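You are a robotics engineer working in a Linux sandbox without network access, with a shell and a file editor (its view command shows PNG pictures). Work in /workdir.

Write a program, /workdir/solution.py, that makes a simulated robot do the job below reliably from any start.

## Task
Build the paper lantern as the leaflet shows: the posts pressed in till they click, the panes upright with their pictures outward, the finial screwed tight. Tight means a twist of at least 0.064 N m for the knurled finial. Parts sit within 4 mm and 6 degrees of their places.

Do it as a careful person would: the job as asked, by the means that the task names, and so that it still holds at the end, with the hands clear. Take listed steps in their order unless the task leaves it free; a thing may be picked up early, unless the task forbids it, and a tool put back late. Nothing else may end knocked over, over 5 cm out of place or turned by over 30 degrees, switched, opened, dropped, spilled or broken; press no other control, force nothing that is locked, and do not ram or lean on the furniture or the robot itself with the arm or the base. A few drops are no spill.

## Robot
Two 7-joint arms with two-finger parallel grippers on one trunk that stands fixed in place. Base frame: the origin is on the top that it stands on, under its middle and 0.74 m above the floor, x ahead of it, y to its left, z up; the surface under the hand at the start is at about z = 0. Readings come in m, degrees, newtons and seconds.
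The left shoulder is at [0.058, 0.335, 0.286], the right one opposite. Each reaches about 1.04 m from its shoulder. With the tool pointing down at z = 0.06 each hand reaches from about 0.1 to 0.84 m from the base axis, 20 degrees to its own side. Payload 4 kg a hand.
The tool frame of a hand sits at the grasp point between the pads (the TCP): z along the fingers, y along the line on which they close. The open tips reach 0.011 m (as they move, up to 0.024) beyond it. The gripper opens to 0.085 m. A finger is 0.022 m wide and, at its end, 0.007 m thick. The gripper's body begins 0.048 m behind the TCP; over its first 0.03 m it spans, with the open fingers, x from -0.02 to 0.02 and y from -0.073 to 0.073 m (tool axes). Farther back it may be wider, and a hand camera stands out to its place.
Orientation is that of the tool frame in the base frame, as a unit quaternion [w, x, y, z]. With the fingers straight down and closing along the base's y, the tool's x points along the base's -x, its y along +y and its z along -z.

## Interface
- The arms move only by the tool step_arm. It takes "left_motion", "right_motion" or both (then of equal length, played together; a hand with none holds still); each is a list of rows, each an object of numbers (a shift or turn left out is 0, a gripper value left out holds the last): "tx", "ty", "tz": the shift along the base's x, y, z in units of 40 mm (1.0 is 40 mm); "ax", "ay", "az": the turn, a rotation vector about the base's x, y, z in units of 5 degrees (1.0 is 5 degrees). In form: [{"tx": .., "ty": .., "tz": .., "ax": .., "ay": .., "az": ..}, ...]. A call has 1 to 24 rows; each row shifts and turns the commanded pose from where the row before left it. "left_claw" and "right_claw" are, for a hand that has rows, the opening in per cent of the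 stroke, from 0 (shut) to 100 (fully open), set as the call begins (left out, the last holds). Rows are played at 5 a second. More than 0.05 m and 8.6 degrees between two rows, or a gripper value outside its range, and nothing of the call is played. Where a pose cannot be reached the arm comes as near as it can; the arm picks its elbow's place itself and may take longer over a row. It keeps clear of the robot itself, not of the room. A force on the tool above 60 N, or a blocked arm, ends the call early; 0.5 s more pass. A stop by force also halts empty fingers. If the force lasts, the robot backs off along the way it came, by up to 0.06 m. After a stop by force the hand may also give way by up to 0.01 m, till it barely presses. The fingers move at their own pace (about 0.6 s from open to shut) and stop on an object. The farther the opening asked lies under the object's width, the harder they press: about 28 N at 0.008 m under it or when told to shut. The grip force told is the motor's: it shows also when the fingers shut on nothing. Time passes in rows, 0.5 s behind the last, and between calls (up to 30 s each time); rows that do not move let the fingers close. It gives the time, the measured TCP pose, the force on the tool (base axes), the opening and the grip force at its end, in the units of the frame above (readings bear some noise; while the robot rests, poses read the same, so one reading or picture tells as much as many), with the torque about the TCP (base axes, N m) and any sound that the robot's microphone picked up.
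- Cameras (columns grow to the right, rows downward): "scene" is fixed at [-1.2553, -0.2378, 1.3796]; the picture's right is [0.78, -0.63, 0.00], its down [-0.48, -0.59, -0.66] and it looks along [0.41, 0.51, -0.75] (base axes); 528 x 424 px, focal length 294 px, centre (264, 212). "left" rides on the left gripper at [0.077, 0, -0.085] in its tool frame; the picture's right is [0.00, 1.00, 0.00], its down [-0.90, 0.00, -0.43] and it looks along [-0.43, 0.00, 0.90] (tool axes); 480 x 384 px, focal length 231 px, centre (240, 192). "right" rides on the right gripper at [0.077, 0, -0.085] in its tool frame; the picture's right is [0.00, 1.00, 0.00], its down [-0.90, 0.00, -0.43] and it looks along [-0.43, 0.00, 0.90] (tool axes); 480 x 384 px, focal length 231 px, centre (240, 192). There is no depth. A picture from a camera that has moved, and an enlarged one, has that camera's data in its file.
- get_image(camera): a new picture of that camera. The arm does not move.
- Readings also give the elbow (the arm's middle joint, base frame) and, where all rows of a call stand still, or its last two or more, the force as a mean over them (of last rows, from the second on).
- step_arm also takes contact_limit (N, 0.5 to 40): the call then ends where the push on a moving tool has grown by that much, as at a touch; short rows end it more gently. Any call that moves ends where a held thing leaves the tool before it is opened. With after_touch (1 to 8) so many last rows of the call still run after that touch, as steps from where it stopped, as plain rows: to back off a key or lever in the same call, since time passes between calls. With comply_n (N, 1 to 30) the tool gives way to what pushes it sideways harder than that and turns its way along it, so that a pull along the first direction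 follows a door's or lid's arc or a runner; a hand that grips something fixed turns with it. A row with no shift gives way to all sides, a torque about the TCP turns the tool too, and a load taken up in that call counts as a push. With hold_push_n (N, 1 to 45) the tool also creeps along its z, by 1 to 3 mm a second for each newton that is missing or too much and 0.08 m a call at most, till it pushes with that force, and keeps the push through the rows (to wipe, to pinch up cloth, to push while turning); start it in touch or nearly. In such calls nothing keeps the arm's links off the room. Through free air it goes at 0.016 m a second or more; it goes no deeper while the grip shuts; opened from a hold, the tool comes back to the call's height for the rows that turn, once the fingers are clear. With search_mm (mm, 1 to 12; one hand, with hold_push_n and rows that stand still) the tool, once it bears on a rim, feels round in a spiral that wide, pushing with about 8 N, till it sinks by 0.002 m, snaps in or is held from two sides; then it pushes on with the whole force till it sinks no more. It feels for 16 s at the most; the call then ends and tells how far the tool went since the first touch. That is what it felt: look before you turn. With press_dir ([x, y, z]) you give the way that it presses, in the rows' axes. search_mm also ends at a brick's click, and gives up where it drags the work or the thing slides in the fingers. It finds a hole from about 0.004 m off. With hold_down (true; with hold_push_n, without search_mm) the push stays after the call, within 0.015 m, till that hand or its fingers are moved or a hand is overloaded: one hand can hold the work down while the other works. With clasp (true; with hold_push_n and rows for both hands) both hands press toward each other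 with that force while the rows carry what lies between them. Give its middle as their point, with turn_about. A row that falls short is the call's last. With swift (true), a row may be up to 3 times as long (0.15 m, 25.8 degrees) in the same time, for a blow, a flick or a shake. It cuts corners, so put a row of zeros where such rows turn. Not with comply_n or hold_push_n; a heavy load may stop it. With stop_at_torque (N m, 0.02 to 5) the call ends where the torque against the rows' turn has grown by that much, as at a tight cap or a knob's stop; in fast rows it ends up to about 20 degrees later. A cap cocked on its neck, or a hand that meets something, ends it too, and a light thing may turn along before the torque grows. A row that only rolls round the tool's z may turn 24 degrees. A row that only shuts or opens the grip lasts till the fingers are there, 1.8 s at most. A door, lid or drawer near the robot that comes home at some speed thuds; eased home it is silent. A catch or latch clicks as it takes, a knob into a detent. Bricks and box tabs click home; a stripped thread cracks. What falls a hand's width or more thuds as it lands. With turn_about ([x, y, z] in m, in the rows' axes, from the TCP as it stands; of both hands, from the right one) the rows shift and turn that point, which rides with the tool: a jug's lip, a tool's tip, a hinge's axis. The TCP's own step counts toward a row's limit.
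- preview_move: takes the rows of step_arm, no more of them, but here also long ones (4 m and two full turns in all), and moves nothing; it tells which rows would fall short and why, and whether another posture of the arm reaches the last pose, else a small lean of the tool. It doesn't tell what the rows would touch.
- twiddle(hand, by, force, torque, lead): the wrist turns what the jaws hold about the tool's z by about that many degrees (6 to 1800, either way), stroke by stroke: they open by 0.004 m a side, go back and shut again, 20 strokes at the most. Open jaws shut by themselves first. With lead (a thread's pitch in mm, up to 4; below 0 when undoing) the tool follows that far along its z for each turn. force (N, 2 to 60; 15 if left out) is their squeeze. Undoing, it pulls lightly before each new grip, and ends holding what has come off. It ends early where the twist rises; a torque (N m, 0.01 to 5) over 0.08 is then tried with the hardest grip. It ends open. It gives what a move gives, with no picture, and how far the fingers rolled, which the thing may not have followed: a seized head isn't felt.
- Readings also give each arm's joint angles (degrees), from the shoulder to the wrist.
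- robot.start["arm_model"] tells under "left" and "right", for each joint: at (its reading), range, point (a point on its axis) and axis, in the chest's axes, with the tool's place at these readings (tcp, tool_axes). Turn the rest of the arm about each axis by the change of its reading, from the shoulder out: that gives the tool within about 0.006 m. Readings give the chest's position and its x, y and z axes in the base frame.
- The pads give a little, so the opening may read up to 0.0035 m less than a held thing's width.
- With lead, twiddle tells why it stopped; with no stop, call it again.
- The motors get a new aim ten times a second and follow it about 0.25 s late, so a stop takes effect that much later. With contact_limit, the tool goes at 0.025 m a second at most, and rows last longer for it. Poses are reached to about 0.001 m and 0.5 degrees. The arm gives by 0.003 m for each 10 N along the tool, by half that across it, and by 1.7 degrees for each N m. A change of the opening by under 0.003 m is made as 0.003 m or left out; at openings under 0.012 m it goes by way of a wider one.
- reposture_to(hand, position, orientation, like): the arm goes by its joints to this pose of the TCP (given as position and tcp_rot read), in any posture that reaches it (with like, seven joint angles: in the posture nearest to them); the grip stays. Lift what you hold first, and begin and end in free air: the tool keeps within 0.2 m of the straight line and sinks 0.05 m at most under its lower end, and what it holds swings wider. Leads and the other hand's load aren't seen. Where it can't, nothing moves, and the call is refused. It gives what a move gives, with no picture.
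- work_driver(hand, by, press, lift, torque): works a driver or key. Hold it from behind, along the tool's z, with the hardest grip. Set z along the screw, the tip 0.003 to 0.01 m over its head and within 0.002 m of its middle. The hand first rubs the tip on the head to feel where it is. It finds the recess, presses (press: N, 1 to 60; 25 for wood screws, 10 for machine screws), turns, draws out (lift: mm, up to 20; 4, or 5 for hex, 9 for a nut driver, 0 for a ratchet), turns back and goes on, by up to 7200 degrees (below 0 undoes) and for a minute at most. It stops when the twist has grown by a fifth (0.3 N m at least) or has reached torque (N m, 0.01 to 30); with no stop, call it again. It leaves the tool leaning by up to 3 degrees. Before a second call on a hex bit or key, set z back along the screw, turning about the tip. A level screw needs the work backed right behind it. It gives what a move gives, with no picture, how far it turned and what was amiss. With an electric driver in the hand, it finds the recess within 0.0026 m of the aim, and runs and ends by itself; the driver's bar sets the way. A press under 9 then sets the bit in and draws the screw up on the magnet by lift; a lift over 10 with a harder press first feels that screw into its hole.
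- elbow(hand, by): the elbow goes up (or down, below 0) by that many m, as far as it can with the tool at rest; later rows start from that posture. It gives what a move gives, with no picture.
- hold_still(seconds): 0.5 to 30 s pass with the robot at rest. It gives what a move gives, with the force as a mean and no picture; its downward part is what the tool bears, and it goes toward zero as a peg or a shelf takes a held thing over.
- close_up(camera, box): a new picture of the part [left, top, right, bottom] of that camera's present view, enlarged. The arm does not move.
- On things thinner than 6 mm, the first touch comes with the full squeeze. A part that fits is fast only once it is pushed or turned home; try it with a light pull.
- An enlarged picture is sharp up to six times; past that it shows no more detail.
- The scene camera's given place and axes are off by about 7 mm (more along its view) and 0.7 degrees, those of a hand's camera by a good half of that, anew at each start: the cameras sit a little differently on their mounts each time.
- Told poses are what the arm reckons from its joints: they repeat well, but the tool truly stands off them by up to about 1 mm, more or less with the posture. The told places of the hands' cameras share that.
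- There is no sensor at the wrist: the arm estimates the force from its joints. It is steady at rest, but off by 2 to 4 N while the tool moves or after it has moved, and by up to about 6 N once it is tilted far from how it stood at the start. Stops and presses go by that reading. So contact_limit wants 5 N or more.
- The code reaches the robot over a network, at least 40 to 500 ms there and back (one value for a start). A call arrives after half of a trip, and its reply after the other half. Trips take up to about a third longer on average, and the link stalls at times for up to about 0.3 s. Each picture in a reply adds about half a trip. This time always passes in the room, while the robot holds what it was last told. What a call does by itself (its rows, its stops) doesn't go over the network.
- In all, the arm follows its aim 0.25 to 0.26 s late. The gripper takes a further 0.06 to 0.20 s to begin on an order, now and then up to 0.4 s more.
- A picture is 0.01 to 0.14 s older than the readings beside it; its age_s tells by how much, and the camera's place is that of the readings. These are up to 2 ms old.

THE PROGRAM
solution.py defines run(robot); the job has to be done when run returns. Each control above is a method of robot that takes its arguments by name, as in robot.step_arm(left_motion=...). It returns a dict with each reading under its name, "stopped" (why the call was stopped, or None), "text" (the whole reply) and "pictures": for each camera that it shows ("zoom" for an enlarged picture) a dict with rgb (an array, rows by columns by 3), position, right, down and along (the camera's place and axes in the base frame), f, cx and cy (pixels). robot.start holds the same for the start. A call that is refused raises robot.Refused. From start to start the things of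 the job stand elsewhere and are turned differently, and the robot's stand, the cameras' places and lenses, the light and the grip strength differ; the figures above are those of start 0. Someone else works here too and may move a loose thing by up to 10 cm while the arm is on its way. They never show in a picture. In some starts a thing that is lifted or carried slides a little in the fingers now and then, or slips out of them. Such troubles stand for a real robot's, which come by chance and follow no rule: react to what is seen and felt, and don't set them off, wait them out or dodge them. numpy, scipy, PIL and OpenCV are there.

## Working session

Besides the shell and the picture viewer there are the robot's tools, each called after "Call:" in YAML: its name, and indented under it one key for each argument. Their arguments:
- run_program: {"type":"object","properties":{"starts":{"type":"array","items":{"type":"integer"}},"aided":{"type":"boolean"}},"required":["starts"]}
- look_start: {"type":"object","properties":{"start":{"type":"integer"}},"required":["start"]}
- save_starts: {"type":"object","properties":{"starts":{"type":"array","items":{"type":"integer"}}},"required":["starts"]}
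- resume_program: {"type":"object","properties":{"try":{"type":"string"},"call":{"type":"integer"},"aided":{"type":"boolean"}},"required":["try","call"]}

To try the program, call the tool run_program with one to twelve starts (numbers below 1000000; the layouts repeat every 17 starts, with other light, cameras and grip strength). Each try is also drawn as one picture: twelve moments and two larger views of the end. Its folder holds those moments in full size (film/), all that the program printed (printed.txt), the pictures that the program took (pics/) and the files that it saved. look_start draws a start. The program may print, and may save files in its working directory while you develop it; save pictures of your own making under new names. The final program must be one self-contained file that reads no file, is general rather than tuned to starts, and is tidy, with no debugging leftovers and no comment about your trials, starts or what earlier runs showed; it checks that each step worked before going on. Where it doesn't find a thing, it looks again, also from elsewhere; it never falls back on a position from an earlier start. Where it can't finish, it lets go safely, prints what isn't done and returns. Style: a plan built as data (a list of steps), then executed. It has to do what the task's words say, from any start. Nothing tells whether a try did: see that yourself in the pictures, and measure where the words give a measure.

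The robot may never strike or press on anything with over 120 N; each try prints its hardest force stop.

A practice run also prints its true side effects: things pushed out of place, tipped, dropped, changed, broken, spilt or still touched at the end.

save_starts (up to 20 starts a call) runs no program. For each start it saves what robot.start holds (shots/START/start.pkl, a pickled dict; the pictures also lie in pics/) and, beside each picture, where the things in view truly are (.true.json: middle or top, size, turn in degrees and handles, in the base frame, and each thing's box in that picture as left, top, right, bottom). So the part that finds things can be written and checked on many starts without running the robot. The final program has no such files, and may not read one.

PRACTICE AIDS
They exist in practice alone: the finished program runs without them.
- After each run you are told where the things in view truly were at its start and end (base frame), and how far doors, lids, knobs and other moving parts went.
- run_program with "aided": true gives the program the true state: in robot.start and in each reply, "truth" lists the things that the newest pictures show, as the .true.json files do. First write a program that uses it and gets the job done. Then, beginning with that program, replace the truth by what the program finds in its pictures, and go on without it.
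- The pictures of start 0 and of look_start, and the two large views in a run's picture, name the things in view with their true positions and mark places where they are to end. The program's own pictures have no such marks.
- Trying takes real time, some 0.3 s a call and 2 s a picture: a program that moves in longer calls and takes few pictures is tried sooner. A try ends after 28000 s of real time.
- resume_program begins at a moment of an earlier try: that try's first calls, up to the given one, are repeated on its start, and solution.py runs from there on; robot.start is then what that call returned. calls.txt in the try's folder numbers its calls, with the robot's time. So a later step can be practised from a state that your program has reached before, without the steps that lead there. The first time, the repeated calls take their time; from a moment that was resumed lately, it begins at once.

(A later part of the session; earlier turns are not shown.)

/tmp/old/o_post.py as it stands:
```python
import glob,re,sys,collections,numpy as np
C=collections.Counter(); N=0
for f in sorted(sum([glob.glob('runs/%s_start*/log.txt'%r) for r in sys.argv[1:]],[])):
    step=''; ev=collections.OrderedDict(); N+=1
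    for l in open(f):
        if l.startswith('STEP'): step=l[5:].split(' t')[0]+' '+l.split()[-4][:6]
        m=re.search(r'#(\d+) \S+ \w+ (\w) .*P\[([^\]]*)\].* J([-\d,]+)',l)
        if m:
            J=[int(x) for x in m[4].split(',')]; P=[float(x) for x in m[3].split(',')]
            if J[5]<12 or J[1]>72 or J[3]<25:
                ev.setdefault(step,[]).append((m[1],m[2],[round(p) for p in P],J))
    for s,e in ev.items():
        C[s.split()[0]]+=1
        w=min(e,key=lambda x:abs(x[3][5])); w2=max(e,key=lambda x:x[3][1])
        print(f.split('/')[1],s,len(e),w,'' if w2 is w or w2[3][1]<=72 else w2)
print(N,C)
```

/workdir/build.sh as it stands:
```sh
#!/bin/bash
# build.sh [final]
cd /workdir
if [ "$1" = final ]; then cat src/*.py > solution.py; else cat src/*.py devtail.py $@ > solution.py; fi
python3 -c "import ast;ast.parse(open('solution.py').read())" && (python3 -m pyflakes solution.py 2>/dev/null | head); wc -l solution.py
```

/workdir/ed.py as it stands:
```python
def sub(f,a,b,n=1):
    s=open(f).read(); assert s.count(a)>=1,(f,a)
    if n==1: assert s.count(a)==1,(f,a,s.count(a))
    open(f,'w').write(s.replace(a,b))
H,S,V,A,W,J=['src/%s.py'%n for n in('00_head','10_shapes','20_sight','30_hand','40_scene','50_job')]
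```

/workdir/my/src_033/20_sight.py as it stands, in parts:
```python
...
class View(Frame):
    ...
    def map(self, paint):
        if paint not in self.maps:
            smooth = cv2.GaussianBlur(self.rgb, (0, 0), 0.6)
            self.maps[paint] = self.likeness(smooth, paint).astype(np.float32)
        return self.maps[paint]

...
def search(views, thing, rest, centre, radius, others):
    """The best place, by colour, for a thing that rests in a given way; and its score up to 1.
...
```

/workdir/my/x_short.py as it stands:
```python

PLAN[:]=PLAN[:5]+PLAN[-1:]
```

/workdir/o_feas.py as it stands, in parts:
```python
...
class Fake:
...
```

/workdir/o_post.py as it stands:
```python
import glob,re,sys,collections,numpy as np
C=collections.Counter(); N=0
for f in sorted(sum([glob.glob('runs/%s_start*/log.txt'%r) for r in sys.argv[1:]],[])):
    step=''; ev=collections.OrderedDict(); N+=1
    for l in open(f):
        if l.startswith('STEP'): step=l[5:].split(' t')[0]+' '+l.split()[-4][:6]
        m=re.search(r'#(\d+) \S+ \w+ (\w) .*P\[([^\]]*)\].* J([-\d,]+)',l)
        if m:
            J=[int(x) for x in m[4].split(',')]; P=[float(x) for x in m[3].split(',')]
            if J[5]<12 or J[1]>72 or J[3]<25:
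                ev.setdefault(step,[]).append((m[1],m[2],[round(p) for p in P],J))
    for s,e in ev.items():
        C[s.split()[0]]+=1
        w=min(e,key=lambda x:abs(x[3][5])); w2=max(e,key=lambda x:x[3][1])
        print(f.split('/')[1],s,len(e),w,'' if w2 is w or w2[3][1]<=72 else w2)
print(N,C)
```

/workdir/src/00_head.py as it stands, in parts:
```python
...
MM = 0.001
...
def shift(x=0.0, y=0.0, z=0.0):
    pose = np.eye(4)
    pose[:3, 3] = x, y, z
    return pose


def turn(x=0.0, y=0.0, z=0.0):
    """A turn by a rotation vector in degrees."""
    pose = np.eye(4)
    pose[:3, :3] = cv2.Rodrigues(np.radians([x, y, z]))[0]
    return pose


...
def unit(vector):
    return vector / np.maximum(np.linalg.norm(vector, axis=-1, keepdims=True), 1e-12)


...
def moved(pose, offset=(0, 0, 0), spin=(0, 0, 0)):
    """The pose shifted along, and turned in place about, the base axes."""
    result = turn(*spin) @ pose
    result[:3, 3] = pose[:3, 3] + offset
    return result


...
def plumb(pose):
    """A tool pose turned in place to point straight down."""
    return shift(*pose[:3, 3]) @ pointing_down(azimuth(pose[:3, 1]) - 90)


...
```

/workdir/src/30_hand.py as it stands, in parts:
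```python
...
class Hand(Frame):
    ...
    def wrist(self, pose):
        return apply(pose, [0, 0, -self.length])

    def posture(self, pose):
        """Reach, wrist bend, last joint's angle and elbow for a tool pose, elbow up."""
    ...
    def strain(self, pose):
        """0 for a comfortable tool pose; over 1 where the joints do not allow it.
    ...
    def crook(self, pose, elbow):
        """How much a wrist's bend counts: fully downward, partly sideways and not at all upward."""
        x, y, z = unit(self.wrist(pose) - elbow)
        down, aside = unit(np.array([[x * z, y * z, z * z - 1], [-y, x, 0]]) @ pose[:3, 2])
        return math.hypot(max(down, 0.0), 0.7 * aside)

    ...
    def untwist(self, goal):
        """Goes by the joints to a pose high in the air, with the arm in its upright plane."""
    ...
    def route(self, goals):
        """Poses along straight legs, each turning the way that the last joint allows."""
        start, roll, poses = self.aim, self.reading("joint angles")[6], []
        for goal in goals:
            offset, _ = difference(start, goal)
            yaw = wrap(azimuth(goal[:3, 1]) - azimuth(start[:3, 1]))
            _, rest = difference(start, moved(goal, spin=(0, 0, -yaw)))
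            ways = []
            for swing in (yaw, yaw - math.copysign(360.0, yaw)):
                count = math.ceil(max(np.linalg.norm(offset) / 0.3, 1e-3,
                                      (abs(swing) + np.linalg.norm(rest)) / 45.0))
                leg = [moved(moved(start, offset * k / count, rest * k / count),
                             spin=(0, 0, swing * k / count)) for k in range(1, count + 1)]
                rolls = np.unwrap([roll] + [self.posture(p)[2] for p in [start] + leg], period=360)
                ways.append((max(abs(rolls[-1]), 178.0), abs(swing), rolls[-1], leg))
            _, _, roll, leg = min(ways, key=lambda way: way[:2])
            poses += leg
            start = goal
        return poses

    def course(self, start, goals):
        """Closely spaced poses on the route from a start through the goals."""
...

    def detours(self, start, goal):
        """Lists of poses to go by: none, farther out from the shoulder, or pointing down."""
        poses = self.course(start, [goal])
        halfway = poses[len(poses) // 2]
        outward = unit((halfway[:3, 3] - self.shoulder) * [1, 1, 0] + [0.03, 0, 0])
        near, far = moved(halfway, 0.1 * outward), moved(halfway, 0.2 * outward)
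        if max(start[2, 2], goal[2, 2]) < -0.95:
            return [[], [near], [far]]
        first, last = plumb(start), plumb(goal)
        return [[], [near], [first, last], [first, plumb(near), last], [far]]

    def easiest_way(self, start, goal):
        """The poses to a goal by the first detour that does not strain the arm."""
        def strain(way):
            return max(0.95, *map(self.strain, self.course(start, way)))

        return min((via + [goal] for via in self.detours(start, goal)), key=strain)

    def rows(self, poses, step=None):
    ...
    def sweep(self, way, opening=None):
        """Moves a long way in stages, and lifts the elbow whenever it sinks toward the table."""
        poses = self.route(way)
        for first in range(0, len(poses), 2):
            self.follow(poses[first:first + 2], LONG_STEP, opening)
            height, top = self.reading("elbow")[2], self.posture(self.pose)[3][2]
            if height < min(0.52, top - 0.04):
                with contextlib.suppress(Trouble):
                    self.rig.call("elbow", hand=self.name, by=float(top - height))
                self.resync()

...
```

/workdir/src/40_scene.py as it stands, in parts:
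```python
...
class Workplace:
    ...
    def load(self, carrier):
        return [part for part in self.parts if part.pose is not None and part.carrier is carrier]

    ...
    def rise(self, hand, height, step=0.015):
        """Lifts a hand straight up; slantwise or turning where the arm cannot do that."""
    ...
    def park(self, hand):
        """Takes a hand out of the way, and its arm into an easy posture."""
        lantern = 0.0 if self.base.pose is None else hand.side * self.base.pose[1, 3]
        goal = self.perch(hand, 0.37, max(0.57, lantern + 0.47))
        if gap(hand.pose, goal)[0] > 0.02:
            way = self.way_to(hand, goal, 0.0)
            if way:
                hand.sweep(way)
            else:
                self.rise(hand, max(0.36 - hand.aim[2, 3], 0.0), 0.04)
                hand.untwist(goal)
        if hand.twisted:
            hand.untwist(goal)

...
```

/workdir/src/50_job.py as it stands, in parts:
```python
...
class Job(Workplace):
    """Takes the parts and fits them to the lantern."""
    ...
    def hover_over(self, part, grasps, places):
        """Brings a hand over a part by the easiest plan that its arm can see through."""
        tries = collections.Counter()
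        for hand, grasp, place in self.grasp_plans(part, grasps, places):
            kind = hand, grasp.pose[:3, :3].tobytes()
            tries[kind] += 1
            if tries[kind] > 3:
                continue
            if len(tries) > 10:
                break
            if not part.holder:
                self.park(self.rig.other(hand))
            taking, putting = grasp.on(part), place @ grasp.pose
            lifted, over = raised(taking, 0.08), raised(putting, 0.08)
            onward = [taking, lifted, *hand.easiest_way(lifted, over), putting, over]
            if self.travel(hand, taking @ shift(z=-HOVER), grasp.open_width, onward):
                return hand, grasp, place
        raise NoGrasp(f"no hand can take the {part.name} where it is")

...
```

```bash
cd /workdir && cat > /tmp/e1.py <<'EOF'
from ed import *
sub(A,'''        """Poses along straight legs, each turning the way that the last joint allows."""''',
'''        """Poses along straight legs; one turns the long way round if the last joint needs it."""''')
sub(A,'''                rolls = np.unwrap([roll] + [self.posture(p)[2] for p in [start] + leg], period=360)
                ways.append((max(abs(rolls[-1]), 178.0), abs(swing), rolls[-1], leg))
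''','''                rolls = np.unwrap([roll] + [self.posture(p)[2] for p in [start] + leg], period=360)
                change = rolls[-1] - rolls[1]
                end = roll + change if self.flipped else rolls[-1]
                excess = max(abs(end) - 178.0, 0.0) if abs(change) > 25 else 0.0
                ways.append((excess, abs(swing), end, leg))
''')
sub(W,'''            else:
                self.rise(hand, max(0.36 - hand.aim[2, 3], 0.0), 0.04)
                hand.untwist(goal)
''','''            else:
                self.rise(hand, max(0.25 - hand.aim[2, 3], 0.0), 0.04)
                with contextlib.suppress(Trouble):
                    self.rise(hand, max(0.36 - hand.aim[2, 3], 0.0), 0.04)
                hand.untwist(goal)
''')
EOF
PYTHONPATH=. python3 /tmp/e1.py && ./build.sh my/x_short.py
# how often did a long way round appear in earlier runs in small moves?
python3 - <<'EOF'
import glob,re,collections
C=collections.Counter()
for f in sorted(glob.glob('/workdir/runs/0[23]*_start*/log.txt')):
    last={};
    for l in open(f):
        m=re.search(r'#(\d+) \S+ step (\w) n(\d+) (.*?)P\[([^\]]*)\].* J([-\d,]+)',l)
        if m:
            P=[float(x) for x in m[5].split(',')]; J=[int(x) for x in m[6].split(',')]
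            if m[2] in last and int(m[3])==24 and 'contact' not in m[4] and 'hold_push' not in m[4]:
                d=sum((a-b)**2 for a,b in zip(P,last[m[2]][0]))**.5
                if d<40 and P[2]<160: C[f.split('/')[3]]+=1; print(f.split('/')[3],m[1],P,last[m[2]][1],J) if C[f.split('/')[3]]<2 else 0
            last[m[2]]=(P,J)
print(len(C))
EOF
```

```text
2823 solution.py
025_start184 66 [127.1, -163.2, 117.6] [47, 42, -39, 95, 20, 46, -131] [56, 61, -68, 81, 58, 88, 6]
027_start216 674 [448.1, 274.5, 100.4] [7, 25, -4, 114, 9, 38, -57] [-31, 44, -59, 112, 47, 53, 107]
028_start219 722 [343.1, 19.6, 133.2] [6, 32, -40, 111, 15, 39, -132] [15, 57, -74, 96, 55, 85, -7]
028_start221 399 [261.3, -360.5, 138.3] [-20, 6, -16, 140, 10, 37, -124] [-34, 3, -18, 143, -7, 33, 75]
029_start224 204 [450.1, 144.4, 31.4] [4, 67, -48, 101, -151, -2, -139] [43, 50, -6, 116, -176, 31, -175]
029_start225 588 [427.5, -118.1, 130.3] [6, 36, -39, 99, 21, 54, 89] [31, 29, 11, 105, -18, 50, -62]
029_start228 213 [430.1, -44.0, 119.1] [34, 30, 8, 107, -22, 38, -109] [26, 43, -26, 86, 24, 68, 13]
030_start225 312 [362.7, 180.9, 63.7] [28, 56, -18, 91, -52, 41, -55] [24, 52, -39, 101, 26, 14, 27]
030_start228 327 [405.0, -27.4, 129.0] [50, 32, 12, 98, -2, 49, -79] [24, 36, -37, 102, 40, 54, 71]
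030_start229 277 [339.7, 211.2, 96.0] [11, 17, -19, 129, 17, 37, -124] [2, 35, -40, 117, 33, 55, -3]
033_start256 122 [332.2, 628.2, 129.7] [-91, 54, -74, 105, 53, 64, 40] [-86, 38, -41, 102, 9, 54, -73]
036_start239 123 [449.6, -351.2, 27.0] [49, 69, 4, 77, 67, -43, -39] [41, 97, 21, 2, 99, -84, -83]
036_start256 139 [519.6, -355.4, 30.4] [28, 80, -52, 53, -153, -27, -139] [41, 93, -71, 3, -153, -73, -101]
13
```

Call:
run_program:
  starts: [256,239,224,290,307,263]
  aided: true

```text
start 256: the program ran to its end; ended at 254 s after 143 calls; force stops 0; side effects: none; picture: runs/037_start256/film.png
truly, at the start (base frame, m): star pane middle [0.268, 0.406, 0.058], turned -90.0 degrees; tree pane middle [0.194, 0.29, 0.058], turned -90.0 degrees; moon pane middle [0.194, 0.406, 0.058], turned -90.0 degrees; house pane middle [0.274, 0.29, 0.058], turned -90.0 degrees; lantern roof middle [0.378, -0.084, 0.029], turned -174.0 degrees; grooved post middle [0.211, -0.047, 0.069], turned -126.0 degrees; grooved post middle [0.26, -0.082, 0.069], turned -126.0 degrees; grooved post middle [0.176, -0.096, 0.069], turned -126.0 degrees; grooved post middle [0.225, -0.131, 0.069], turned -126.0 degrees; knurled finial middle [0.437, 0.182, 0.012], turned 46.0 degrees; leaflet middle [0.604, 0.08, 0.133], turned -90.0 degrees; lantern base middle [0.3, 0.1, 0.013], turned -90.0 degrees; post rack middle [0.218, -0.089, 0.011], turned -126.0 degrees; pane rack middle [0.231, 0.348, 0.011], turned -90.0 degrees; folded pink t-shirt middle [0.539, 0.435, 0.031], turned 91.0 degrees; folded pink t-shirt middle [0.54, 0.444, 0.01], turned 89.0 degrees
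truly, at the end (base frame, m): battery tea light middle [0.242, -0.277, 0.019], turned 176.0 degrees; star pane middle [0.268, 0.406, 0.058], turned -90.0 degrees; tree pane middle [0.194, 0.29, 0.058], turned -90.0 degrees; moon pane middle [0.194, 0.406, 0.058], turned -90.0 degrees; house pane middle [0.274, 0.29, 0.058], turned -90.0 degrees; lantern roof middle [0.378, -0.084, 0.029], turned -174.0 degrees; grooved post middle [0.211, -0.047, 0.069], turned -126.0 degrees; grooved post middle [0.26, -0.082, 0.069], turned -126.0 degrees; grooved post middle [0.176, -0.096, 0.069], turned -126.0 degrees; grooved post middle [0.225, -0.131, 0.069], turned -126.0 degrees; knurled finial middle [0.471, -0.31, 0.016], turned 77.0 degrees; teal pen cap middle [0.501, -0.574, 0.036], turned 90.0 degrees; leaflet middle [0.297, -0.785, 0.133], turned 90.0 degrees; peg board middle [0.53, -0.6, 0.012], turned 90.0 degrees; folded pink t-shirt middle [0.539, 0.435, 0.031], turned 91.0 degrees; brass ring middle [0.56, -0.574, 0.016], turned 90.0 degrees
The lantern is built.

start 239: the program ran to its end; ended at 284 s after 141 calls; force stops 0; side effects: none; picture: runs/037_start239/film.png
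truly, at the start (base frame, m): star pane middle [0.268, 0.406, 0.058], turned -90.0 degrees; tree pane middle [0.194, 0.29, 0.058], turned -90.0 degrees; moon pane middle [0.194, 0.406, 0.058], turned -90.0 degrees; house pane middle [0.274, 0.29, 0.058], turned -90.0 degrees; lantern roof middle [0.378, -0.084, 0.029], turned -174.0 degrees; grooved post middle [0.211, -0.047, 0.069], turned -126.0 degrees; grooved post middle [0.259, -0.082, 0.069], turned -126.0 degrees; grooved post middle [0.176, -0.096, 0.069], turned -126.0 degrees; grooved post middle [0.224, -0.131, 0.069], turned -126.0 degrees; knurled finial middle [0.437, 0.181, 0.012], turned 46.0 degrees; folded pink t-shirt middle [0.539, 0.435, 0.031], turned 91.0 degrees; leaflet middle [0.604, 0.08, 0.133], turned -90.0 degrees; folded pink t-shirt middle [0.54, 0.443, 0.01], turned 89.0 degrees; post rack middle [0.218, -0.089, 0.011], turned -126.0 degrees; lantern base middle [0.3, 0.1, 0.013], turned -90.0 degrees; pane rack middle [0.231, 0.348, 0.011], turned -90.0 degrees
truly, at the end (base frame, m): battery tea light middle [0.242, -0.278, 0.019], turned 176.0 degrees; star pane middle [0.268, 0.406, 0.058], turned -90.0 degrees; tree pane middle [0.194, 0.29, 0.058], turned -90.0 degrees; moon pane middle [0.194, 0.406, 0.058], turned -90.0 degrees; house pane middle [0.274, 0.29, 0.058], turned -90.0 degrees; lantern roof middle [0.378, -0.084, 0.029], turned -174.0 degrees; grooved post middle [0.211, -0.047, 0.069], turned -126.0 degrees; grooved post middle [0.259, -0.082, 0.069], turned -126.0 degrees; grooved post middle [0.176, -0.096, 0.069], turned -126.0 degrees; grooved post middle [0.224, -0.131, 0.069], turned -126.0 degrees; knurled finial middle [0.451, -0.371, 0.016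], turned 100.0 degrees; teal pen cap middle [0.501, -0.574, 0.036], turned 90.0 degrees; leaflet middle [0.296, -0.785, 0.133], turned 90.0 degrees; folded pink t-shirt middle [0.539, 0.435, 0.031], turned 91.0 degrees; peg board middle [0.53, -0.6, 0.012], turned 90.0 degrees; brass ring middle [0.56, -0.574, 0.016], turned 90.0 degrees
The lantern is built.

start 224: the program ran to its end; ended at 254 s after 164 calls; force stops 0; side effects: none; picture: runs/037_start224/film.png
truly, at the start (base frame, m): battery tea light middle [0.123, 0.056, 0.019], turned -147.0 degrees; star pane middle [0.365, 0.336, 0.058], turned -94.0 degrees; tree pane middle [0.284, 0.225, 0.058], turned -94.0 degrees; moon pane middle [0.291, 0.341, 0.058], turned -94.0 degrees; house pane middle [0.364, 0.22, 0.058], turned -94.0 degrees; lantern roof middle [0.366, -0.213, 0.029], turned -105.0 degrees; grooved post middle [0.177, -0.227, 0.069], turned -103.0 degrees; grooved post middle [0.235, -0.241, 0.069], turned -103.0 degrees; grooved post middle [0.163, -0.286, 0.069], turned -103.0 degrees; grooved post middle [0.222, -0.299, 0.069], turned -103.0 degrees; knurled finial middle [0.407, -0.074, 0.012], turned -117.0 degrees; leaflet middle [0.604, -0.02, 0.133], turned -90.0 degrees; pane rack middle [0.324, 0.28, 0.011], turned -94.0 degrees; folded pink t-shirt middle [0.539, 0.335, 0.031], turned 91.0 degrees; lantern base middle [0.3, 0.0, 0.013], turned -90.0 degrees; folded pink t-shirt middle [0.54, 0.344, 0.01], turned 89.0 degrees
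truly, at the end (base frame, m): battery tea light middle [0.123, 0.056, 0.019], turned -147.0 degrees; star pane middle [0.365, 0.336, 0.058], turned -94.0 degrees; tree pane middle [0.284, 0.225, 0.058], turned -94.0 degrees; moon pane middle [0.291, 0.341, 0.058], turned -94.0 degrees; house pane middle [0.364, 0.22, 0.058], turned -94.0 degrees; lantern roof middle [0.366, -0.213, 0.029], turned -105.0 degrees; grooved post middle [0.177, -0.227, 0.069], turned -103.0 degrees; grooved post middle [0.235, -0.241, 0.069], turned -103.0 degrees; grooved post middle [0.163, -0.286, 0.069], turned -103.0 degrees; grooved post middle [0.222, -0.299, 0.069], turned -103.0 degrees; knurled finial middle [0.371, 0.589, 0.016], turned 15.0 degrees; teal pen cap middle [0.501, -0.674, 0.036], turned 90.0 degrees; pink t-shirt middle [0.528, 0.684, 0.03], its own corners (two of the hem, then the upper outer ends) [[0.563, 0.672, 0.002], [0.554, 0.614, 0.002], [0.573, 0.651, 0.023], [0.494, 0.683, 0.002]], the middle of its top edge [0.496, 0.62, 0.002], 21% lying open
The lantern is built.

start 290: the program ran to its end; ended at 319 s after 201 calls; force stops 0; side effects: none; picture: runs/037_start290/film.png
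truly, at the start (base frame, m): battery tea light middle [0.242, -0.278, 0.019], turned 176.0 degrees; moon pane middle [0.194, 0.406, 0.058], turned -90.0 degrees; house pane middle [0.274, 0.29, 0.058], turned -90.0 degrees; lantern roof middle [0.378, -0.084, 0.029], turned -174.0 degrees; grooved post middle [0.211, -0.047, 0.069], turned -126.0 degrees; grooved post middle [0.259, -0.082, 0.069], turned -126.0 degrees; grooved post middle [0.176, -0.096, 0.069], turned -126.0 degrees; grooved post middle [0.224, -0.131, 0.069], turned -126.0 degrees; knurled finial middle [0.437, 0.181, 0.012], turned 46.0 degrees; leaflet middle [0.604, 0.08, 0.133], turned -90.0 degrees; folded pink t-shirt middle [0.539, 0.435, 0.031], turned 91.0 degrees; folded pink t-shirt middle [0.54, 0.443, 0.01], turned 89.0 degrees; lantern base middle [0.3, 0.1, 0.013], turned -90.0 degrees; pane rack middle [0.231, 0.348, 0.011], turned -90.0 degrees; post rack middle [0.218, -0.089, 0.011], turned -126.0 degrees
truly, at the end (base frame, m): battery tea light middle [0.242, -0.278, 0.019], turned 176.0 degrees; star pane middle [0.268, 0.406, 0.058], turned -90.0 degrees; tree pane middle [0.194, 0.29, 0.058], turned -90.0 degrees; moon pane middle [0.194, 0.406, 0.058], turned -90.0 degrees; house pane middle [0.274, 0.29, 0.058], turned -90.0 degrees; lantern roof middle [0.378, -0.084, 0.029], turned -174.0 degrees; grooved post middle [0.211, -0.047, 0.069], turned -126.0 degrees; grooved post middle [0.259, -0.082, 0.069], turned -126.0 degrees; grooved post middle [0.176, -0.096, 0.069], turned -126.0 degrees; grooved post middle [0.224, -0.131, 0.069], turned -126.0 degrees; knurled finial middle [0.451, -0.371, 0.016], turned 105.0 degrees; teal pen cap middle [0.501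, -0.574, 0.036], turned 90.0 degrees; leaflet middle [0.296, -0.785, 0.133], turned 90.0 degrees; folded pink t-shirt middle [0.539, 0.435, 0.031], turned 91.0 degrees; peg board middle [0.53, -0.6, 0.012], turned 90.0 degrees; brass ring middle [0.56, -0.574, 0.016], turned 90.0 degrees
standing the finial up: the left hand does not get to where it should
The lantern is built.

start 307: the program ran to its end; ended at 249 s after 176 calls; force stops 0; side effects: none; picture: runs/037_start307/film.png
truly, at the start (base frame, m): battery tea light middle [0.242, -0.277, 0.019], turned 176.0 degrees; star pane middle [0.268, 0.406, 0.058], turned -90.0 degrees; tree pane middle [0.194, 0.29, 0.058], turned -90.0 degrees; moon pane middle [0.194, 0.406, 0.058], turned -90.0 degrees; house pane middle [0.274, 0.29, 0.058], turned -90.0 degrees; lantern roof middle [0.378, -0.084, 0.029], turned -174.0 degrees; grooved post middle [0.211, -0.047, 0.069], turned -126.0 degrees; grooved post middle [0.26, -0.082, 0.069], turned -126.0 degrees; grooved post middle [0.176, -0.096, 0.069], turned -126.0 degrees; grooved post middle [0.225, -0.131, 0.069], turned -126.0 degrees; knurled finial middle [0.437, 0.182, 0.012], turned 46.0 degrees; folded pink t-shirt middle [0.539, 0.435, 0.031], turned 91.0 degrees; leaflet middle [0.604, 0.08, 0.133], turned -90.0 degrees; folded pink t-shirt middle [0.54, 0.444, 0.01], turned 89.0 degrees; pane rack middle [0.231, 0.348, 0.011], turned -90.0 degrees; lantern base middle [0.3, 0.1, 0.013], turned -90.0 degrees
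truly, at the end (base frame, m): battery tea light middle [0.242, -0.277, 0.019], turned 176.0 degrees; star pane middle [0.268, 0.406, 0.058], turned -90.0 degrees; tree pane middle [0.194, 0.29, 0.058], turned -90.0 degrees; moon pane middle [0.194, 0.406, 0.058], turned -90.0 degrees; house pane middle [0.274, 0.29, 0.058], turned -90.0 degrees; lantern roof middle [0.378, -0.084, 0.029], turned -174.0 degrees; grooved post middle [0.211, -0.047, 0.069], turned -126.0 degrees; grooved post middle [0.26, -0.082, 0.069], turned -126.0 degrees; grooved post middle [0.176, -0.096, 0.069], turned -126.0 degrees; grooved post middle [0.225, -0.131, 0.069], turned -126.0 degrees; knurled finial middle [0.461, -0.371, 0.016], turned 131.0 degrees; teal pen cap middle [0.501, -0.574, 0.036], turned 90.0 degrees; leaflet middle [0.297, -0.785, 0.133], turned 90.0 degrees; folded pink t-shirt middle [0.539, 0.435, 0.031], turned 91.0 degrees; peg board middle [0.53, -0.6, 0.012], turned 90.0 degrees; brass ring middle [0.56, -0.574, 0.016], turned 90.0 degrees
The lantern is built.

start 263: the program ran to its end; ended at 231 s after 132 calls; force stops 0; side effects: none; picture: runs/037_start263/film.png
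truly, at the start (base frame, m): battery tea light middle [0.323, -0.302, 0.019], turned -164.0 degrees; star pane middle [0.355, 0.395, 0.058], turned -108.0 degrees; tree pane middle [0.249, 0.307, 0.058], turned -108.0 degrees; moon pane middle [0.284, 0.417, 0.058], turned -108.0 degrees; house pane middle [0.325, 0.282, 0.058], turned -108.0 degrees; lantern roof middle [0.422, -0.115, 0.029], turned -88.0 degrees; grooved post middle [0.249, -0.11, 0.069], turned -83.0 degrees; grooved post middle [0.309, -0.103, 0.069], turned -83.0 degrees; grooved post middle [0.256, -0.17, 0.069], turned -83.0 degrees; grooved post middle [0.315, -0.163, 0.069], turned -83.0 degrees; knurled finial middle [0.32, -0.016, 0.012], turned 34.0 degrees; folded pink t-shirt middle [0.539, 0.435, 0.031], turned 91.0 degrees; leaflet middle [0.604, 0.08, 0.133], turned -90.0 degrees; folded pink t-shirt middle [0.54, 0.444, 0.01], turned 89.0 degrees; pane rack middle [0.302, 0.351, 0.011], turned -108.0 degrees; post rack middle [0.282, -0.137, 0.011], turned -83.0 degrees
truly, at the end (base frame, m): battery tea light middle [0.323, -0.302, 0.019], turned -164.0 degrees; star pane middle [0.355, 0.395, 0.058], turned -108.0 degrees; tree pane middle [0.249, 0.307, 0.058], turned -108.0 degrees; moon pane middle [0.284, 0.417, 0.058], turned -108.0 degrees; house pane middle [0.325, 0.282, 0.058], turned -108.0 degrees; lantern roof middle [0.422, -0.115, 0.029], turned -88.0 degrees; grooved post middle [0.249, -0.11, 0.069], turned -83.0 degrees; grooved post middle [0.309, -0.103, 0.069], turned -83.0 degrees; grooved post middle [0.256, -0.17, 0.069], turned -83.0 degrees; grooved post middle [0.315, -0.163, 0.069], turned -83.0 degrees; knurled finial middle [0.451, 0.181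, 0.016], turned 169.0 degrees; teal pen cap middle [0.501, -0.574, 0.036], turned 90.0 degrees; leaflet middle [0.297, -0.785, 0.133], turned 90.0 degrees; folded pink t-shirt middle [0.539, 0.435, 0.031], turned 91.0 degrees; peg board middle [0.53, -0.6, 0.012], turned 90.0 degrees; brass ring middle [0.56, -0.574, 0.016], turned 90.0 degrees
The lantern is built.
```

```bash
cd /workdir && grep -l leant runs/037*/log.txt; python3 o_post.py 037; for r in 037_start290; do echo == $r; n=$(grep -n 'get to where' runs/$r/log.txt | head -1 | cut -d: -f1); sed -n "$((n-16)),$((n+14))p" runs/$r/log.txt | grep -v '^   search\|^   fit' | cut -c1-190; done; grep -h 'grasp finial' runs/037*/log.txt | cut -c1-150
```

```text
037_start239 standing up 10 ('120', 'l', [438, -232, 99], [66, 46, 18, 108, 33, -26, -35]) 
037_start256 standing up 18 ('110', 'l', [318, 621, 76], [-121, 58, -56, 134, -35, 0, -60]) ('126', 'l', [471, -295, 26], [22, 73, -47, 76, -152, -13, -145])
037_start290 standing up 23 ('181', 'l', [450, -352, 62], [21, 79, -55, 77, -46, 1, 116]) 
037_start307 standing up 10 ('154', 'l', [438, -135, 98], [85, 44, 36, 113, 24, -6, -59]) 
6 Counter({'standing': 4})
== 037_start290
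      #116 t157.7 step l n3  P[328.6, 621.6, 57.5] F[0.2, -1.3, 0.7] w46.4/0 J-104,50,-33,135,-108,21,11 
      #117 t160.0 step l n9 {'contact_limit': 9.0} P[360.1, 621.2, 25.6] F[0.6, 0.0, 0.5] w46.4/0 J-94,54,-26,133,-119,27,19 
   home_in [0.4 0.2 0.4] -> [0.4 0.2 0.4] ang 0.20
      #119 t161.8 step l n4 {'left_claw': 0.0} P[360.0, 621.3, 26.0] F[0.7, 0.6, 1.2] w23.0/31 J-94,54,-26,133,-119,27,19 
      #121 t163.5 step l n5  P[359.7, 621.4, 56.2] F[0.6, -0.5, -1.5] w23.0/31 J-98,50,-32,134,-114,22,12 
      #122 preview: left : row 2, 3, 4, 6, 7, 8 (row 2: joint 4 at its end; short by 0.086 m and 19.0 degrees; another posture of 
      #123 preview: left : row 6, 7, 8 (row 6: joint 5, 7 at its end; short by 0.114 m and 25.0 degrees; another posture of the ar
      #124 preview: left : row 6, 7, 8 (row 6: joint 5, 7 at its end; short by 0.095 m and 23.0 degrees; another posture of the ar
      #126 t167.8 step l n10  P[377.3, 557.6, 246.3] F[0.5, 0.4, 0.6] w22.7/31 J-112,68,-105,111,-138,-62,35 
      #127 t170.1 elbo l n0 {'hand': 'left', 'by': 0.2} P[377.8, 557.5, 246.0] F[1.5, 0.2, 0.8] w22.7/31 J-115,43,-80,111,-175,-48,73 
      #128 t172.8 step l n11  P[412.0, 432.6, 246.7] F[0.7, -0.1, 0.8] w22.7/31 J-75,57,-90,92,-151,-86,85 
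      #129 t174.7 elbo l n0 {'hand': 'left', 'by': 0.1} P[411.4, 433.1, 246.8] F[0.5, 0.8, 2.2] w22.7/31 J-67,37,-57,92,-176,-79,113 
      #130 t177.5 step l n11  P[446.8, 307.3, 245.5] F[0.3, -0.4, -1.2] w22.7/31 J-38,48,-76,85,-147,-94,129 
      #131 t180.3 step l n11  P[480.6, 180.6, 246.8] F[0.1, 0.6, 0.7] w22.7/30 J-18,53,-87,85,-128,-96,170 
      #132 t181.7 step l n10  P[491.5, 142.4, 245.2] F[0.7, 0.3, 0.8] w22.7/31 J-10,73,-114,83,-106,-117,176 
   TROUBLE t182 the left hand does not get to where it should
  > put_away left t182
      #133 preview: left : row 1, 2, 3, 4, 5 (row 1: joint 6, 7 at its end; short by 0.128 m and 35.0 degrees; another posture of 
      #134 preview: left : row 1, 2, 3, 4, 5 (row 1: joint 6, 7 at its end; short by 0.125 m and 35.0 degrees; another posture of 
      #135 preview: left : row 1 (row 1: joint 6, 7 at its end; short by 0.071 m and 0.0 degrees; another posture of the arm reach
      #136 preview: left : row 1, 2 (row 1: joint 6, 7 at its end; short by 0.151 m and 0.0 degrees; another posture of the arm re
      #138 t184.9 step l n7  P[468.8, 222.6, 215.7] F[1.2, -0.1, -0.3] w22.7/30 J-28,65,-104,97,-116,-100,144 
      #139 t187.3 elbo l n0 {'hand': 'left', 'by': 0.2} P[468.8, 222.7, 215.5] F[0.2, 0.4, 0.3] w22.7/31 J-24,33,-60,98,-149,-68,175 
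      #140 t190.1 step l n11  P[425.5, 384.4, 156.0] F[1.5, -0.7, 0.3] w22.7/31 J-45,28,-50,113,-152,-51,124 
      #141 t192.8 step l n11  P[381.8, 545.2, 94.9] F[0.3, -0.6, 0.1] w22.7/31 J-54,31,-28,115,-157,-39,80 
      #142 t195.2 step l n9  P[360.2, 625.7, 65.7] F[-0.4, 0.5, 0.4] w22.7/30 J-94,49,-51,112,-155,-32,64 
      #143 t196.6 step l n4  P[360.3, 624.9, 65.4] F[0.7, -0.6, 0.0] w22.7/30 J-113,70,-65,111,-154,-35,77 
      #144 t198.1 elbo l n0 {'hand': 'left', 'by': 0.1} P[360.6, 625.0, 65.5] F[1.3, -0.8, 1.3] w22.7/30 J-110,64,-57,111,-170,-32,92 
      #145 t201.4 step l n14 {'contact_limit': 10.0} P[360.5, 625.9, 28.6] F[0.0, -0.5, 7.9] w22.7/31 J-112,75,-62,110,-150,-32,77 
      #146 t203.4 step l n4 {'left_claw': 44.7} P[360.6, 626.1, 28.6] F[1.1, 0.1, 0.1] w38.2/0 J-112,75,-62,110,-150,-32,77 
   grasp finial left pick (400.8 -83.8 26.3|y62.7 t135.0) strain 0.48 place (320.0 494.3 27.3|y90.0 t135.0) strain 0.00 cpu3.7
   grasp finial left pick (460.5 -9.0 31.8|y61.1 t164.0) strain 0.14 place (380.9 583.7 29.2|y-30.0 t165.0) strain 0.00 cpu0.4
   grasp finial left pick (359.2 595.7 26.0|y150.2 t135.0) strain 0.00 place (377.1 577.7 27.3|y120.0 t135.0) strain 0.80 cpu1.8
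   grasp finial left pick (430.0 176.1 30.1|y46.5 t180.0) strain 0.31 place (366.8 606.1 29.8|y150.0 t180.0) strain 0.28 cpu0.3
   grasp finial left pick (353.6 615.3 29.3|y150.1 t150.0) strain 0.23 place (450.0 -352.5 23.1|y-90.0 t120.0) strain 0.48 cpu1.7
   grasp finial left pick (431.5 176.3 30.1|y-133.7 t180.0) strain 0.30 place (387.9 620.0 29.8|y-0.0 t180.0) strain 0.14 cpu0.3
   grasp finial left pick (368.0 620.0 26.2|y179.5 t135.0) strain 0.24 place (470.0 -295.7 27.3|y-90.0 t135.0) strain 0.57 cpu1.7
   grasp finial right pick (313.9 -21.0 30.1|y34.1 t180.0) strain 0.32 place (520.0 -407.9 29.8|y90.0 t180.0) strain 0.00 cpu0.5
   grasp finial right pick (518.9 -388.5 26.2|y89.8 t135.0) strain 0.00 place (435.7 180.0 27.3|y-0.0 t135.0) strain 0.28 cpu1.9
   grasp finial left pick (430.7 175.1 30.1|y-133.6 t180.0) strain 0.34 place (377.9 620.0 29.8|y-0.0 t180.0) strain 0.21 cpu0.3
   grasp finial left pick (357.9 621.5 26.3|y179.8 t135.0) strain 0.30 place (470.0 -285.7 27.3|y-90.0 t135.0) strain 0.58 cpu1.7
   grasp finial left pick (357.9 621.5 26.3|y179.8 t135.0) strain 0.30 place (455.7 -300.0 27.3|y-0.0 t135.0) strain 0.24 cpu2.3
   grasp finial left pick (364.2 623.0 29.1|y149.6 t150.0) strain 0.18 place (450.0 -352.5 23.1|y-90.0 t120.0) strain 0.51 cpu2.0
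   grasp finial left pick (432.1 175.3 30.0|y-133.2 t180.0) strain 0.30 place (377.9 620.0 29.8|y-0.0 t180.0) strain 0.18 cpu0.3
   grasp finial left pick (358.9 626.3 26.2|y-179.8 t135.0) strain 0.22 place (470.0 -285.7 27.3|y-90.0 t135.0) strain 0.56 cpu1.7
   grasp finial left pick (358.9 626.3 26.2|y-179.8 t135.0) strain 0.22 place (377.7 -372.9 27.3|y-30.0 t135.0) strain 0.51 cpu2.4
   grasp finial left pick (358.9 626.3 26.2|y-179.8 t135.0) strain 0.22 place (455.7 -300.0 27.3|y-0.0 t135.0) strain 0.26 cpu2.9
   grasp finial left pick (358.9 626.3 26.2|y-179.8 t135.0) strain 0.22 place (460.0 -355.7 27.3|y-90.0 t135.0) strain 0.57 cpu3.5
   grasp finial left pick (358.9 626.3 26.2|y-179.8 t135.0) strain 0.22 place (380.0 265.7 27.3|y90.0 t135.0) strain 0.89 cpu3.5
   grasp finial left pick (358.9 626.3 26.2|y-179.8 t135.0) strain 0.22 place (457.7 -292.9 27.3|y-30.0 t135.0) strain 0.74 cpu3.5
   grasp finial left pick (358.9 626.3 26.2|y-179.8 t135.0) strain 0.22 place (447.7 -362.9 27.3|y-30.0 t135.0) strain 0.56 cpu3.5
   grasp finial left pick (358.9 626.3 26.2|y-179.8 t135.0) strain 0.22 place (442.9 247.7 27.3|y60.0 t135.0) strain 0.90 cpu3.6
   grasp finial left pick (358.9 626.3 26.2|y-179.8 t135.0) strain 0.22 place (387.1 267.7 27.3|y120.0 t135.0) strain 0.91 cpu3.6
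   grasp finial left pick (358.9 626.3 26.2|y-179.8 t135.0) strain 0.22 place (390.0 -365.7 27.3|y-90.0 t135.0) strain 0.79 cpu3.6
   grasp finial left pick (358.9 626.3 26.2|y-179.8 t135.0) strain 0.22 place (517.7 -352.9 27.3|y-30.0 t135.0) strain 0.63 cpu3.6
   grasp finial left pick (363.1 626.3 29.4|y-179.8 t150.0) strain 0.72 place (460.0 -352.5 23.1|y-90.0 t120.0) strain 0.45 cpu3.7
```

```bash
cd /workdir && cat > o_way.py <<'EOF'
import sys; sys.argv,args=sys.argv[:1],sys.argv[1:]
from o_feas import *
job=Job(Fake(pickle.load(open('shots/1/start.pkl','rb'))))
def pose(x,y,z,yaw,t,sign):
    return shift(x*MM,y*MM,z*MM)@turn(z=yaw)@turn(y=sign*t)
cases=[('l',(358,621,56,179.8,135),(470,-286,67,-90,135),19),('l',(353,615,59,150,150),(450,-352,63,-90,120),-34),('r',(519,-388,56,89.8,135),(436,180,67,0,135),0),('r',(519,-397,56,119.8,135),(358,263,67,30,135),19),('l',(401,-84,56,62.7,135),(320,494,67,90,135),0)]
for h,a,b,j7 in cases:
    hand=job.rig.hands[h=='r']
    # x azimuth yaw, z tilt t ; two senses of tilt
    def P(c,sense):
        x,y,z,yaw,t=c
        return shift(x*MM,y*MM,z*MM)@turn(z=yaw+180)@turn(y=180+sense*(180-t))
    for s in (1,-1):
        A,B=P(a,s),P(b,-s)
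        print(h,a,b,s,'strain %.2f %.2f'%(hand.strain(A),hand.strain(B)),np.round(hand.posture(A)[:3],2),np.round(hand.posture(B)[:3],2))
        if max(hand.strain(A),hand.strain(B))<.95:
            hand.aim=A; job.rig.reply[hand.name+'_joint angles'][6]=hand.posture(A)[2]
            for via in hand.detours(A,B):
                c=hand.course(A,via+[B]); st=[hand.strain(p) for p in c]; k=int(np.argmax(st))
                print('    ',len(via),len(c),'max %.2f'%max(st),(c[k][:3,3]*1000).round(),np.round(hand.posture(c[k])[:3],2),'minbend %.0f'%min(hand.posture(p)[1]*hand.crook(p,hand.posture(p)[3]) for p in c))
EOF
python3 o_way.py
```

```text
l (358, 621, 56, 179.8, 135) (470, -286, 67, -90, 135) 1 strain 0.81 3.79 [   0.59   87.46 -159.52] [  0.94 128.16  34.13]
l (358, 621, 56, 179.8, 135) (470, -286, 67, -90, 135) -1 strain 0.33 0.52 [ 0.3  44.66 -1.81] [  0.58  31.77 107.65]
     0 36 max 1.88 [377. 466.  58.] [ 0.2  35.2   1.64] minbend 3
     1 33 max 1.64 [399. 480.  58.] [ 0.22 36.48  1.7 ] minbend 1
     2 44 max 1.42 [ 470. -286.   67.] [ 0.75 95.18 33.63] minbend 18
     3 43 max 1.42 [ 470. -286.   67.] [ 0.75 95.18 33.63] minbend 18
     1 36 max 1.51 [438. 437.  58.] [ 0.24 26.63 -0.53] minbend 0
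l (353, 615, 59, 150, 150) (450, -352, 63, -90, 120) 1 strain 0.56 5.06 [   0.48   56.76 -145.84] [  1.03 138.99  35.29]
l (353, 615, 59, 150, 150) (450, -352, 63, -90, 120) -1 strain 0.09 0.41 [  0.39  39.71 -39.77] [  0.58  38.49 137.42]
     0 41 max 1.50 [ 435. -207.   62.] [   0.44   23.8  -179.77] minbend 0
     1 37 max 1.50 [ 462. -216.   62.] [   0.46   19.4  -179.57] minbend 0
     2 43 max 2.00 [ 450. -352.   63.] [ 0.8  94.62 29.77] minbend 22
     3 43 max 2.00 [ 450. -352.   63.] [ 0.8  94.62 29.77] minbend 22
     1 41 max 1.51 [ 490. -231.   62.] [  0.49  15.33 177.91] minbend 0
r (519, -388, 56, 89.8, 135) (436, 180, 67, 0, 135) 1 strain 0.58 1.85 [  0.53  69.15 146.96] [  0.78 120.85 -49.83]
r (519, -388, 56, 89.8, 135) (436, 180, 67, 0, 135) -1 strain 0.00 0.19 [ 0.49 60.49 32.44] [   0.54   47.2  -125.58]
     0 21 max 0.90 [457.  38.  64.] [  0.44  15.91 -62.42] minbend 14
     1 23 max 0.74 [488.  85.  65.] [  0.48  21.12 -77.05] minbend 18
     2 28 max 0.19 [436. 180.  67.] [   0.54   47.2  -125.58] minbend 35
     3 30 max 0.19 [436. 180.  67.] [   0.54   47.2  -125.58] minbend 35
     1 25 max 0.60 [524. 103.  65.] [  0.52  23.73 -66.25] minbend 21
r (519, -397, 56, 119.8, 135) (358, 263, 67, 30, 135) 1 strain 0.69 2.78 [  0.62  89.45 152.95] [  0.86 128.26 -33.36]
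r (519, -397, 56, 119.8, 135) (358, 263, 67, 30, 135) -1 strain 0.17 0.56 [ 0.37 44.31 18.4 ] [   0.5    31.61 -129.54]
     0 25 max 1.26 [392. 125.  65.] [  0.43   6.68 -44.17] minbend 6
     1 27 max 1.19 [413. 171.  65.] [  0.47   9.56 -68.21] minbend 8
     2 31 max 0.56 [358. 263.  67.] [   0.5    31.61 -129.54] minbend 22
     3 33 max 0.56 [358. 263.  67.] [   0.5    31.61 -129.54] minbend 22
     1 29 max 1.10 [420. 208.  66.] [  0.49  13.3  -88.34] minbend 10
l (401, -84, 56, 62.7, 135) (320, 494, 67, 90, 135) 1 strain 0.45 0.00 [   0.66   91.45 -140.01] [  0.46  69.02 -16.42]
     0 22 max 0.56 [355. 246.  62.] [  0.32  22.51 -72.58] minbend 22
     1 23 max 0.48 [411. -30.  57.] [   0.6    75.28 -141.64] minbend 30
     2 28 max 0.64 [340. 349.  64.] [  0.3   20.29 -80.15] minbend 20
     3 30 max 0.52 [342. 443.  66.] [  0.32  22.98 -67.05] minbend 23
     1 25 max 0.46 [416. -60.  57.] [   0.63   83.89 -140.34] minbend 37
l (401, -84, 56, 62.7, 135) (320, 494, 67, 90, 135) -1 strain 0.00 1.13 [  0.5   53.18 -40.77] [  0.27  44.62 177.4 ]
```

```bash
cd /workdir && cat > /tmp/e1.py <<'EOF'
from ed import *
sub(A,'''    def detours(self, start, goal):
        """Lists of poses to go by: none, farther out from the shoulder, or pointing down."""
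        poses = self.course(start, [goal])
        halfway = poses[len(poses) // 2]
        outward = unit((halfway[:3, 3] - self.shoulder) * [1, 1, 0] + [0.03, 0, 0])
        near, far = moved(halfway, 0.1 * outward), moved(halfway, 0.2 * outward)
        if max(start[2, 2], goal[2, 2]) < -0.95:
            return [[], [near], [far]]
        first, last = plumb(start), plumb(goal)
        return [[], [near], [first, last], [first, plumb(near), last], [far]]

    def easiest_way(self, start, goal):
        """The poses to a goal by the first detour that does not strain the arm."""
        def strain(way):
            return max(0.95, *map(self.strain, self.course(start, way)))

        return min((via + [goal] for via in self.detours(start, goal)), key=strain)
''','''    def straightened(self, pose):
        """The tool pointing down: in its place, or nearer to the wrist where that is easier."""
        back = (self.wrist(pose) - pose[:3, 3]) * [1, 1, 0]
        poses = [moved(plumb(pose), share * back) for share in (0, 0.5, 1)]
        return min(poses, key=lambda choice: max(self.strain(choice), 0.5))

    def detours(self, start, goal):
        """Lists of poses to go by: none, farther out from the shoulder, or pointing down.

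        Those that strain the arm come last.
        """
        def strain(via):
            return round(max(0.7, *map(self.strain, self.course(start, via + [goal]))), 1)

        poses = self.course(start, [goal])
        halfway = poses[len(poses) // 2]
        outward = unit((halfway[:3, 3] - self.shoulder) * [1, 1, 0] + [0.03, 0, 0])
        near, far = moved(halfway, 0.1 * outward), moved(halfway, 0.2 * outward)
        first, last = self.straightened(start), self.straightened(goal)
        slanted = max(start[2, 2], goal[2, 2]) > -0.95
        upright = [[first, last], [first, plumb(near), last]] if slanted else []
        return sorted([[], [near], *upright, [far]], key=strain)
''')
sub(A,"            if height < min(0.52, top - 0.04):","            if height < min(0.52, top - 0.04) and not self.flipped:")
sub(J,"onward = [taking, lifted, *hand.easiest_way(lifted, over), putting, over]","onward = [taking, lifted, *hand.detours(lifted, over)[0], over, putting, over]")
EOF
PYTHONPATH=. python3 /tmp/e1.py && ./build.sh my/x_short.py; python3 o_way.py | grep -v ' 1 strain'; grep -n easiest_way src/*.py my/*.py o_*.py devtail.py
```

```text
2828 solution.py
l (358, 621, 56, 179.8, 135) (470, -286, 67, -90, 135) -1 strain 0.33 0.52 [ 0.3  44.66 -1.81] [  0.58  31.77 107.65]
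     2 38 max 0.75 [358. 621.  56.] [  0.37  19.81 -92.64] minbend 18
     3 39 max 0.75 [358. 621.  56.] [  0.37  19.81 -92.64] minbend 18
     1 36 max 1.51 [438. 437.  58.] [ 0.24 26.63 -0.53] minbend 0
     1 33 max 1.64 [399. 480.  58.] [ 0.22 36.48  1.7 ] minbend 1
     0 36 max 1.88 [377. 466.  58.] [ 0.2  35.2   1.64] minbend 3
l (353, 615, 59, 150, 150) (450, -352, 63, -90, 120) -1 strain 0.09 0.41 [  0.39  39.71 -39.77] [  0.58  38.49 137.42]
     2 37 max 0.58 [ 450. -272.   63.] [  0.56  29.59 105.61] minbend 22
     3 43 max 0.58 [ 450. -272.   63.] [  0.56  29.59 105.61] minbend 22
     0 41 max 1.50 [ 435. -207.   62.] [   0.44   23.8  -179.77] minbend 0
     1 37 max 1.50 [ 462. -216.   62.] [   0.46   19.4  -179.57] minbend 0
     1 41 max 1.51 [ 490. -231.   62.] [  0.49  15.33 177.91] minbend 0
r (519, -388, 56, 89.8, 135) (436, 180, 67, 0, 135) -1 strain 0.00 0.19 [ 0.49 60.49 32.44] [   0.54   47.2  -125.58]
     1 23 max 0.74 [488.  85.  65.] [  0.48  21.12 -77.05] minbend 18
     2 28 max 0.19 [436. 180.  67.] [   0.54   47.2  -125.58] minbend 35
     3 30 max 0.19 [436. 180.  67.] [   0.54   47.2  -125.58] minbend 35
     1 25 max 0.60 [524. 103.  65.] [  0.52  23.73 -66.25] minbend 21
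     0 21 max 0.90 [457.  38.  64.] [  0.44  15.91 -62.42] minbend 14
r (519, -397, 56, 119.8, 135) (358, 263, 67, 30, 135) -1 strain 0.17 0.56 [ 0.37 44.31 18.4 ] [   0.5    31.61 -129.54]
     2 31 max 0.56 [358. 263.  67.] [   0.5    31.61 -129.54] minbend 22
     3 33 max 0.56 [358. 263.  67.] [   0.5    31.61 -129.54] minbend 22
     1 29 max 1.10 [420. 208.  66.] [  0.49  13.3  -88.34] minbend 10
     1 27 max 1.19 [413. 171.  65.] [  0.47   9.56 -68.21] minbend 8
     0 25 max 1.26 [392. 125.  65.] [  0.43   6.68 -44.17] minbend 6
     0 22 max 0.56 [355. 246.  62.] [  0.32  22.51 -72.58] minbend 22
     1 23 max 0.48 [411. -30.  57.] [   0.6    75.28 -141.64] minbend 30
     2 33 max 0.61 [350. 346.  63.] [  0.31  21.04 -77.59] minbend 21
     3 35 max 0.45 [401. -84.  56.] [   0.66   91.45 -140.01] minbend 26
     1 25 max 0.46 [416. -60.  57.] [   0.63   83.89 -140.34] minbend 37
l (401, -84, 56, 62.7, 135) (320, 494, 67, 90, 135) -1 strain 0.00 1.13 [  0.5   53.18 -40.77] [  0.27  44.62 177.4 ]
my/e3.py:95:    def easiest_way(self, start, goal):
my/e3.py:127:            onward = [taking, lifted, *hand.easiest_way(lifted, raised(putting, 0.08)), putting]
```

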